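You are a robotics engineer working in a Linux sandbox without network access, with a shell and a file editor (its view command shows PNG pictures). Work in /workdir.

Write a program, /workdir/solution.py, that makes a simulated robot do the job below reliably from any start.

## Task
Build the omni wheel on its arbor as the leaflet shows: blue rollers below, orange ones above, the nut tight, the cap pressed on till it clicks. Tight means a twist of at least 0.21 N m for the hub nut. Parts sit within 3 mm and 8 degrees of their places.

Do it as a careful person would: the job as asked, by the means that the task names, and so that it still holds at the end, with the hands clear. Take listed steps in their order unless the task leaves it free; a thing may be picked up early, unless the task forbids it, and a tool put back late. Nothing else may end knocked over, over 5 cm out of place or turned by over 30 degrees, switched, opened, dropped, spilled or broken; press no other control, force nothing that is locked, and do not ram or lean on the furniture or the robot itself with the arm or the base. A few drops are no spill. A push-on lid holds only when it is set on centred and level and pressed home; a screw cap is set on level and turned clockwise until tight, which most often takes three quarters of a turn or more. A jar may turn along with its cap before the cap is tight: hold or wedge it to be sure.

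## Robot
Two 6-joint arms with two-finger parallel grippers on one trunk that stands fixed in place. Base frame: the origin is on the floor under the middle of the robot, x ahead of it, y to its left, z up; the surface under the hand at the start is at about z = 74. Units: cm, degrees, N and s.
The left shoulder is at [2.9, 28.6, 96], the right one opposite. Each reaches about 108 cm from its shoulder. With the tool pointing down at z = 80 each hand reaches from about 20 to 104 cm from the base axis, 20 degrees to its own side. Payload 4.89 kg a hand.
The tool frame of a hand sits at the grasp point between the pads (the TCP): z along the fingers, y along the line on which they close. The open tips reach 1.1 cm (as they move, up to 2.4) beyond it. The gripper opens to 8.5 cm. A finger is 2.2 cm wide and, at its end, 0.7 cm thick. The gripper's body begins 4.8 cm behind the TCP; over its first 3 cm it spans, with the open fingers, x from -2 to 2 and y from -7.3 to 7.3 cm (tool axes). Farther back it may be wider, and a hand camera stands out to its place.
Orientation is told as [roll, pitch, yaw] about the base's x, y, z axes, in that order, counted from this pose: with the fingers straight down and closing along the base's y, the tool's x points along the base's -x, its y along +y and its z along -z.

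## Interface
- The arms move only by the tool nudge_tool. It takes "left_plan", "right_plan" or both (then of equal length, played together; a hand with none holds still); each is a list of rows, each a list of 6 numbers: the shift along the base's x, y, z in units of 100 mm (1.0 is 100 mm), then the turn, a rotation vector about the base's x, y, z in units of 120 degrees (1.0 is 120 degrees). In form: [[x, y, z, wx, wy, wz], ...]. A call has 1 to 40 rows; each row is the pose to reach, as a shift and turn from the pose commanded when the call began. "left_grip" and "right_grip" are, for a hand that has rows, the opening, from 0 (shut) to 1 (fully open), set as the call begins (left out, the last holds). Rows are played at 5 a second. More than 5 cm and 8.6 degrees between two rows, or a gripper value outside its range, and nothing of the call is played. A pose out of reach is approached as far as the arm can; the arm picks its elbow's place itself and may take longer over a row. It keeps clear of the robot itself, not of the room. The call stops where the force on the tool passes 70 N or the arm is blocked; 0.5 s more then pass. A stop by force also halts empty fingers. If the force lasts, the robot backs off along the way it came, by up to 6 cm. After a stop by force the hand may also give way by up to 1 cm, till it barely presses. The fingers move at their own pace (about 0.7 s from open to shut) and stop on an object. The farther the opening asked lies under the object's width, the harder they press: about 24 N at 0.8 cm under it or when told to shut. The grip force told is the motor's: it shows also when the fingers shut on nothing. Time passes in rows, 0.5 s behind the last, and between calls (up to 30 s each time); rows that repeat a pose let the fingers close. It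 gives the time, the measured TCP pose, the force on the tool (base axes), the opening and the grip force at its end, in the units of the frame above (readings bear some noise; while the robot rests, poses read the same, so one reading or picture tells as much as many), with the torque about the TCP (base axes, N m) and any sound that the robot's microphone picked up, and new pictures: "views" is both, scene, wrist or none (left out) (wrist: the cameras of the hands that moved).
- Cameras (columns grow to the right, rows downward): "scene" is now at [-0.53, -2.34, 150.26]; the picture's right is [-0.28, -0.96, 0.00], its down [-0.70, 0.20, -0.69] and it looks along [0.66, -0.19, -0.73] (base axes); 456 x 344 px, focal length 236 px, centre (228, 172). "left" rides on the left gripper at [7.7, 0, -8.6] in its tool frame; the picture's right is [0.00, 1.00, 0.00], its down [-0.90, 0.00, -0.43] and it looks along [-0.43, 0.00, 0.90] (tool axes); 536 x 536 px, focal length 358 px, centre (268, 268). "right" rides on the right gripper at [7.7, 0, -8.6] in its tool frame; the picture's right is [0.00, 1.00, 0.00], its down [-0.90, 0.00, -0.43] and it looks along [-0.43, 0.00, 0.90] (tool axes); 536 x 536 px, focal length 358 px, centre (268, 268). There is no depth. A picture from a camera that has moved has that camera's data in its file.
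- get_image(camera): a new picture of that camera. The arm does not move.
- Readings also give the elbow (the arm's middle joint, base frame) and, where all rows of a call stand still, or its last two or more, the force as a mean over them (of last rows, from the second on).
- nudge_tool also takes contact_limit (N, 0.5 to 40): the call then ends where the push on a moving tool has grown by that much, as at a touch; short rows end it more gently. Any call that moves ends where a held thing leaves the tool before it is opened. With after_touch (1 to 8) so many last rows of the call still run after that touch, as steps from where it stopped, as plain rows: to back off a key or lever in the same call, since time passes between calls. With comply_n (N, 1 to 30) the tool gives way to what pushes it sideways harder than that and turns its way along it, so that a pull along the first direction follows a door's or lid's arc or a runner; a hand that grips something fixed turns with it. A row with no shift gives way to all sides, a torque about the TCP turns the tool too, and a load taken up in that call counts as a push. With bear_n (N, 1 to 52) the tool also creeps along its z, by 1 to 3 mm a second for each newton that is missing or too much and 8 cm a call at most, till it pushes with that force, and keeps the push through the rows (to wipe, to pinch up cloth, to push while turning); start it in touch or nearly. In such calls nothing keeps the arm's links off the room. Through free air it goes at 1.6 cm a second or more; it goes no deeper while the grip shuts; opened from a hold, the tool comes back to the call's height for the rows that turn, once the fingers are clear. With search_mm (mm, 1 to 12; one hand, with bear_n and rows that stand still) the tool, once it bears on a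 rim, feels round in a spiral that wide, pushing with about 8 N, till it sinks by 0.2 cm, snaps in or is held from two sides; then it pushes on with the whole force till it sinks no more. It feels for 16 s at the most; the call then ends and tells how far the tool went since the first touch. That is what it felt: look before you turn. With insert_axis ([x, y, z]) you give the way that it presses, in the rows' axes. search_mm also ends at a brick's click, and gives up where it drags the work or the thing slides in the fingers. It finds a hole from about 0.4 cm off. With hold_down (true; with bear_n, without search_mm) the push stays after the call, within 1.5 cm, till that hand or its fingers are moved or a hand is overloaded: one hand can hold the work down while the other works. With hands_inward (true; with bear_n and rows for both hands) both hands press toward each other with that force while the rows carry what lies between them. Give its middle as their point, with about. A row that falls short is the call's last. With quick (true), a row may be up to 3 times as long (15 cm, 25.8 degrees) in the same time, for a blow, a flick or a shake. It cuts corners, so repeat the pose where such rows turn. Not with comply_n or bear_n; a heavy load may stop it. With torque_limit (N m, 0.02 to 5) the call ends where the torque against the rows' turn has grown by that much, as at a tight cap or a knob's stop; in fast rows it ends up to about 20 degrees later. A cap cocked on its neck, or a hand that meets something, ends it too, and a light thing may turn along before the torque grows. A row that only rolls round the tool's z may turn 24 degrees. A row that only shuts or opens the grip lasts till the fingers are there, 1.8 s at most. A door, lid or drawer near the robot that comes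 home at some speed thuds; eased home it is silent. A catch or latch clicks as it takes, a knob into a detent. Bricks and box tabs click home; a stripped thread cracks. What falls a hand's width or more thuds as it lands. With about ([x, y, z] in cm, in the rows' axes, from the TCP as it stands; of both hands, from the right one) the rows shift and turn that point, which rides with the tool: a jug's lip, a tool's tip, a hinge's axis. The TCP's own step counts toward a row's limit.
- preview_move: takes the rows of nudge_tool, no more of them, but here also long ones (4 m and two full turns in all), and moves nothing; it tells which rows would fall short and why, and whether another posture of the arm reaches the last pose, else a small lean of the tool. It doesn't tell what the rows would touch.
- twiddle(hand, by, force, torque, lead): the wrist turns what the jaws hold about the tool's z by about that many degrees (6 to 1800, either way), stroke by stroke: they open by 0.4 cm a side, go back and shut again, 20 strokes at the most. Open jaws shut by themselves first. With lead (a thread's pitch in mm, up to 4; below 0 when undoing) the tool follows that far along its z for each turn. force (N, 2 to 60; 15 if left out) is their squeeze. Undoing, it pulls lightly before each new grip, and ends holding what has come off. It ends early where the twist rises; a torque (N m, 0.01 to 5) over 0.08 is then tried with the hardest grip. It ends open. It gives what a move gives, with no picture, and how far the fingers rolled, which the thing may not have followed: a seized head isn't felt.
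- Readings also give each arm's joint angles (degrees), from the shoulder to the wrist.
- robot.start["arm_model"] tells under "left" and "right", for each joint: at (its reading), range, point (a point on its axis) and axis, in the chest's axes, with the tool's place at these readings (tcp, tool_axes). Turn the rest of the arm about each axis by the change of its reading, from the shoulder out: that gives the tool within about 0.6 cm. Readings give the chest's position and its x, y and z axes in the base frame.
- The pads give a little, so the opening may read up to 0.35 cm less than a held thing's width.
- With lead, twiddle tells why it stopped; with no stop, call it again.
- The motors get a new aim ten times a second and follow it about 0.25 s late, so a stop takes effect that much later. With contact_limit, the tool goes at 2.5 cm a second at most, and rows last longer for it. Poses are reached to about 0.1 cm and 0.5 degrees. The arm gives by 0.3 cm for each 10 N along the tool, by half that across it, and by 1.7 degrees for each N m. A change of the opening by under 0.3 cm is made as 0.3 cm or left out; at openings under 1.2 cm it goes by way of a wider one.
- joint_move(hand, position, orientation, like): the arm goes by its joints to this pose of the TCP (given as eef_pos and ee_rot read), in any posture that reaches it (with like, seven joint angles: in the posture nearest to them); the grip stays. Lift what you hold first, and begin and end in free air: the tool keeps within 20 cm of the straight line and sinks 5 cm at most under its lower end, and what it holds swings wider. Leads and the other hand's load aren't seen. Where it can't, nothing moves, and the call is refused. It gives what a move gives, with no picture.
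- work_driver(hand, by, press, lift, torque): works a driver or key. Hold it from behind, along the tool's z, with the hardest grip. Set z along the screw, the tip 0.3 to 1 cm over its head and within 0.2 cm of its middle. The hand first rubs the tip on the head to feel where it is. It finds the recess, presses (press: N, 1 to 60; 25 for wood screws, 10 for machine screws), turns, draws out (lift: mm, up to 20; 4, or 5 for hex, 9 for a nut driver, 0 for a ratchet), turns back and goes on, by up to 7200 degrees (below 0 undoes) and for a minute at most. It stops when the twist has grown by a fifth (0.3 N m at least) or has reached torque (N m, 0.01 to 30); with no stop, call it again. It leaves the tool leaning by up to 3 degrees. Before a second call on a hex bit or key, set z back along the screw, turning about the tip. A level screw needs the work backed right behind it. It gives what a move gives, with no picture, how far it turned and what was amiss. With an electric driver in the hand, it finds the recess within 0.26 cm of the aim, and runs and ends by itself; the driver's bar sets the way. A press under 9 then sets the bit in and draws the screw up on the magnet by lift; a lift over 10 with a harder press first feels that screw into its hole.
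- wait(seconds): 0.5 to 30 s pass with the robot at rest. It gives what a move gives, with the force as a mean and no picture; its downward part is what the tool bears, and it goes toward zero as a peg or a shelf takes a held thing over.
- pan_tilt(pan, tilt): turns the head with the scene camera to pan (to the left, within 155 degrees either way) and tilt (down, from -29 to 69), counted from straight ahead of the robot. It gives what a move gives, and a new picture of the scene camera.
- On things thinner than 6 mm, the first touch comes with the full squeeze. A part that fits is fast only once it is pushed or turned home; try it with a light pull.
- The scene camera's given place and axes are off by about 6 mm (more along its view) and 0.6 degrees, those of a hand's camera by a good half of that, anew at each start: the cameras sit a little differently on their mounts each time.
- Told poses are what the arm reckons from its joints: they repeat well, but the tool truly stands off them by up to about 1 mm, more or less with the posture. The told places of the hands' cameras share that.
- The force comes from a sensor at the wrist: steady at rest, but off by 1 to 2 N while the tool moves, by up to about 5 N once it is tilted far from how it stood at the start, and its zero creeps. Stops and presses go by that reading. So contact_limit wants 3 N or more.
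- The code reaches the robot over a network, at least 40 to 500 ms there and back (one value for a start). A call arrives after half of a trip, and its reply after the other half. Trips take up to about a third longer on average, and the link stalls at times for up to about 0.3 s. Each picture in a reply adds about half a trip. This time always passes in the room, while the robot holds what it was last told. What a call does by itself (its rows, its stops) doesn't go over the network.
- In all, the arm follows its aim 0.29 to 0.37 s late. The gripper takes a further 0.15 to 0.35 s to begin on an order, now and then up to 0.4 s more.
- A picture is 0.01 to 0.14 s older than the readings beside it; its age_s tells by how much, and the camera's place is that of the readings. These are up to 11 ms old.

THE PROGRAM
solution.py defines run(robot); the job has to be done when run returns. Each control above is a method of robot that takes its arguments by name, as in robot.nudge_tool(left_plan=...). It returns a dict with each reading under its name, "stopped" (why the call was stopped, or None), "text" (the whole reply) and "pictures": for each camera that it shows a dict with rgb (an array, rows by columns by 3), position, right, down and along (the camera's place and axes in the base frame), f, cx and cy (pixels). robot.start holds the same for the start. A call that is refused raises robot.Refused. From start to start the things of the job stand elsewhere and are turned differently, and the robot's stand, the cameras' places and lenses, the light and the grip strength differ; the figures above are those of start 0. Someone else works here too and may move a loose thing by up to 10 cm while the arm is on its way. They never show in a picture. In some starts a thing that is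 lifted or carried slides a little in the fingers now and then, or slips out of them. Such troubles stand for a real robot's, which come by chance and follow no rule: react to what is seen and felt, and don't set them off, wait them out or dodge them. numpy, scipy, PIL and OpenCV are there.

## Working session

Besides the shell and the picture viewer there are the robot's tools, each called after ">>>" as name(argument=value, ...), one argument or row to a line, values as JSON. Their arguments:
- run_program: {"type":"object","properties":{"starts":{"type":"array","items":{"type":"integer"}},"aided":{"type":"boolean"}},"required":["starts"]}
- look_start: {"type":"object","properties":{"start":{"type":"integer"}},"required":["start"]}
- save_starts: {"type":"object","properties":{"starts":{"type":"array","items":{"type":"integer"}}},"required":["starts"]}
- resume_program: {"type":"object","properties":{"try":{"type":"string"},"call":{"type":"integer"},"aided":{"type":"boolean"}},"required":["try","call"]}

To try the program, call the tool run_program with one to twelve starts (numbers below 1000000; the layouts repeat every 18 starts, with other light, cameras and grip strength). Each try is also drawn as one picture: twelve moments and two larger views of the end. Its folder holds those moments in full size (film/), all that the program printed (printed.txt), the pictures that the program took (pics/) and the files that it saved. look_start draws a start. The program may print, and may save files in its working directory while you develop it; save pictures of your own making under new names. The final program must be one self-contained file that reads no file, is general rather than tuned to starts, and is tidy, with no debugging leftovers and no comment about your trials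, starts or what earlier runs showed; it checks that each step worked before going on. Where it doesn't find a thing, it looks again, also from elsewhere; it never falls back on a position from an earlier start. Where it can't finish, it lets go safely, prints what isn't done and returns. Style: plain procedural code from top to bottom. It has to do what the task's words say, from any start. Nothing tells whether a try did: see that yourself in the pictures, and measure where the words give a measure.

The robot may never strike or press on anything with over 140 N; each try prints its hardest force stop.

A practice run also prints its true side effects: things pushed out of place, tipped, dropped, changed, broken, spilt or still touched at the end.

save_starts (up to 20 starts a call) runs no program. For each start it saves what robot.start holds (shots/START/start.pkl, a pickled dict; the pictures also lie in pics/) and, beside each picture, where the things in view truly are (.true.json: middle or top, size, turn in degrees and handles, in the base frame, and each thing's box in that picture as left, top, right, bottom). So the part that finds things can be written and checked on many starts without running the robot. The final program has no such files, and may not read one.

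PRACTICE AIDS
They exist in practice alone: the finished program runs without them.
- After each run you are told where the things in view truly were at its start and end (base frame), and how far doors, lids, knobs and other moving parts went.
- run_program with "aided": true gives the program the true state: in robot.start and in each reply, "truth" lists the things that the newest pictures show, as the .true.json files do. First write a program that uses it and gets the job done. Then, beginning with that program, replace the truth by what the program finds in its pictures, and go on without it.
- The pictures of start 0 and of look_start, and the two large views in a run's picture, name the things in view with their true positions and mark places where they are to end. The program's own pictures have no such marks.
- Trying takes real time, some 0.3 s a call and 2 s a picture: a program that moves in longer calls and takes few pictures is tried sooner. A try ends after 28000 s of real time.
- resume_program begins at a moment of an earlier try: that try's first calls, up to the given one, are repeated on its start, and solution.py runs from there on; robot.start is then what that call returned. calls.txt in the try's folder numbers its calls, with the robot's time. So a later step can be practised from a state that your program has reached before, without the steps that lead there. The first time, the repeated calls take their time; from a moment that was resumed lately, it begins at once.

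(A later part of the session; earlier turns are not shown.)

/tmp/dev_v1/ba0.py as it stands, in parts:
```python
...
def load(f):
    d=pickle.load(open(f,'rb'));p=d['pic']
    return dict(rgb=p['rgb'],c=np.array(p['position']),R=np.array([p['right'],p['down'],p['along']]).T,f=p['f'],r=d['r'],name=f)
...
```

View /workdir/view/ends034.png

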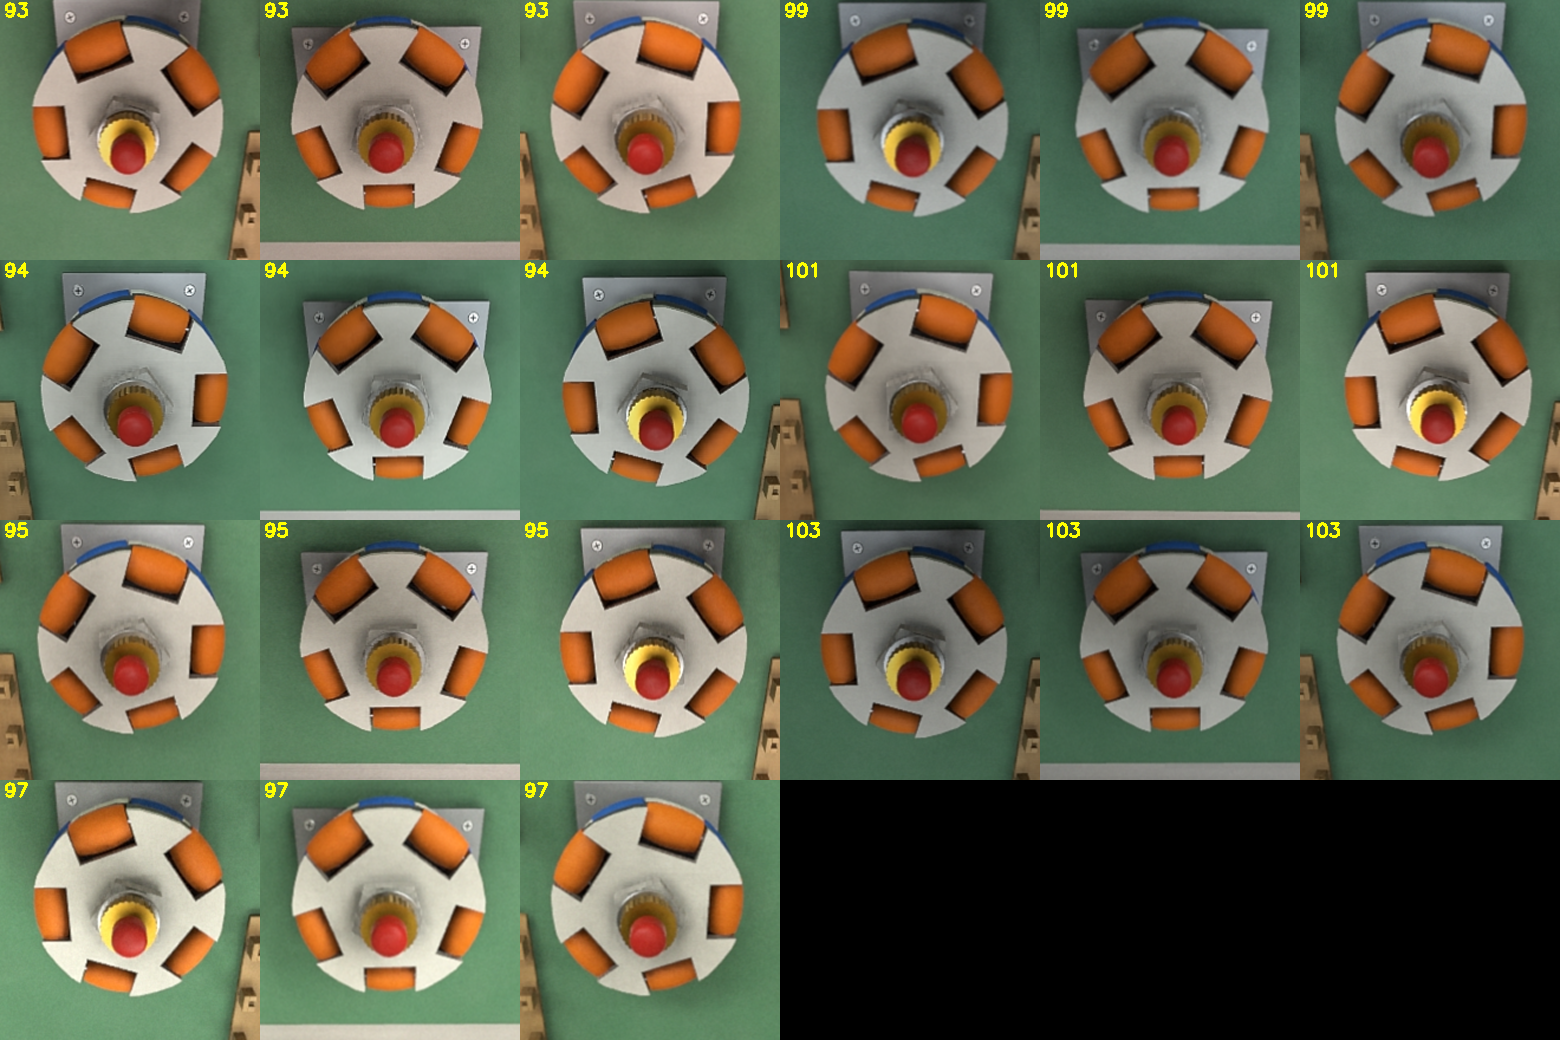

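```bash
cd /workdir; cat > dev/blues.py <<'EOF'
import glob, json, numpy as np, cv2
centres = {93:(80.5,-24.5),94:(80.5,-14.5),95:(80.5,-24.5),97:(75.5,-14.5),99:(70.5,-14.5),101:(80.5,-14.5),103:(80.5,-14.5)}
tiles=[]
for s,(x,y) in centres.items():
    best=None
    for p in sorted(glob.glob(f'runs/034_start{s}/pics/*_right.png')):
        j=json.load(open(p[:-4]+'.json')); im=cv2.imread(p)
        A=np.array([j['right'],j['down'],j['along']]).T
        def px(q):
            l=(np.array(q)-j['position'])@A
            return l[:2]/l[2]*j['f']+[j['cx'],j['cy']]
        n=0
        for k in range(5):
            a=np.radians(181+72*k); u,v=px([x+4.5*np.cos(a),y+4.5*np.sin(a),78.3])
            if 0<=u<536 and 0<=v<536:
                b,g,r=im[int(v),int(u)].astype(float); n+= b>1.6*r and b>1.2*g
        d=np.linalg.norm(np.array(j['position'])-[x,y,78])
        if n==5 and 20<d<24 and np.linalg.norm(px([x,y,78])-[268,215])<45: best=(p,im,px([x,y,78]))
    p,im,(u,v)=best
    c=cv2.resize(cv2.getRectSubPix(im,(230,230),(float(u),float(v))),(340,340),interpolation=cv2.INTER_CUBIC)
    cv2.putText(c,f'{s} #{p.split("/")[-1][:3]}',(4,16),0,0.6,(0,255,255),2); tiles.append(c)
tiles.append(np.zeros_like(tiles[0]))
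cv2.imwrite('view/blues034.png',np.vstack([np.hstack(tiles[:4]),np.hstack(tiles[4:])]))
EOF
python3 dev/blues.py; cmp solution.py dev/final_v3.py && echo unchanged; grep -nE "open\(|truth|pickle|imwrite|TODO|debug" solution.py; python3 -m pyflakes solution.py 2>&1 | head
```

```text
unchanged
python3.13: No module named pyflakes
```

View /workdir/view/blues034.png

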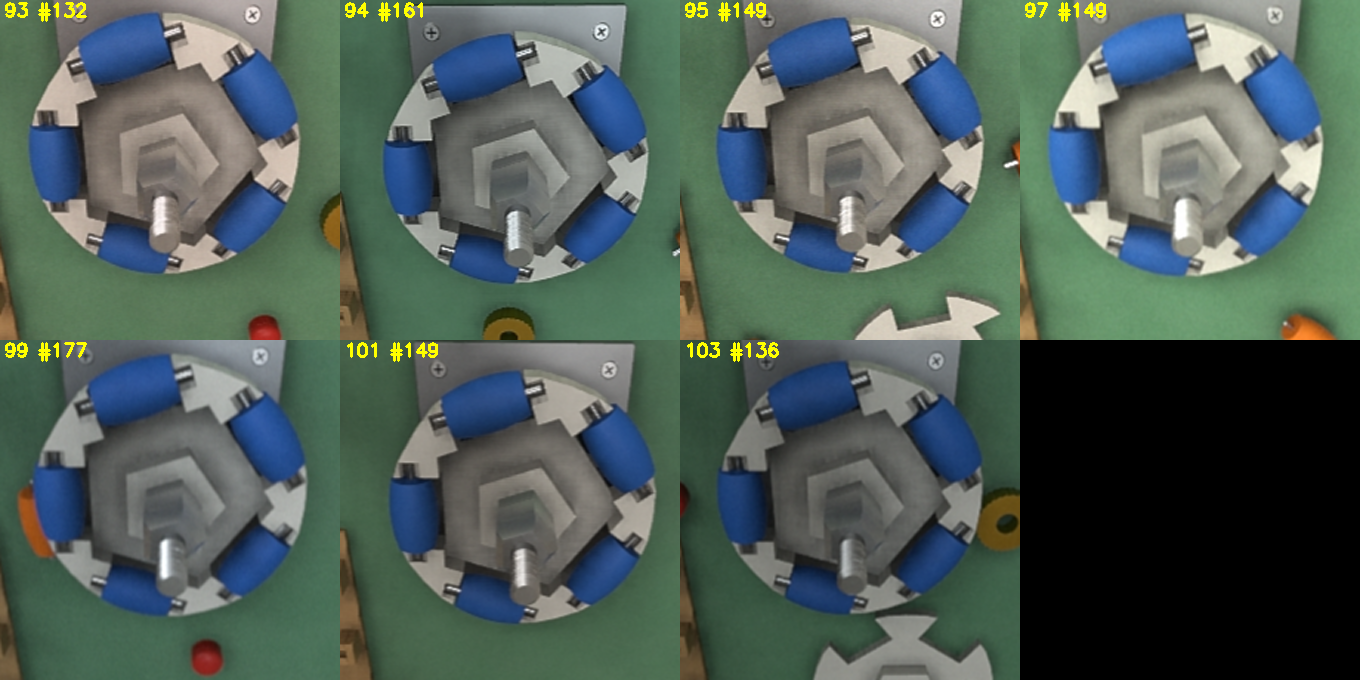

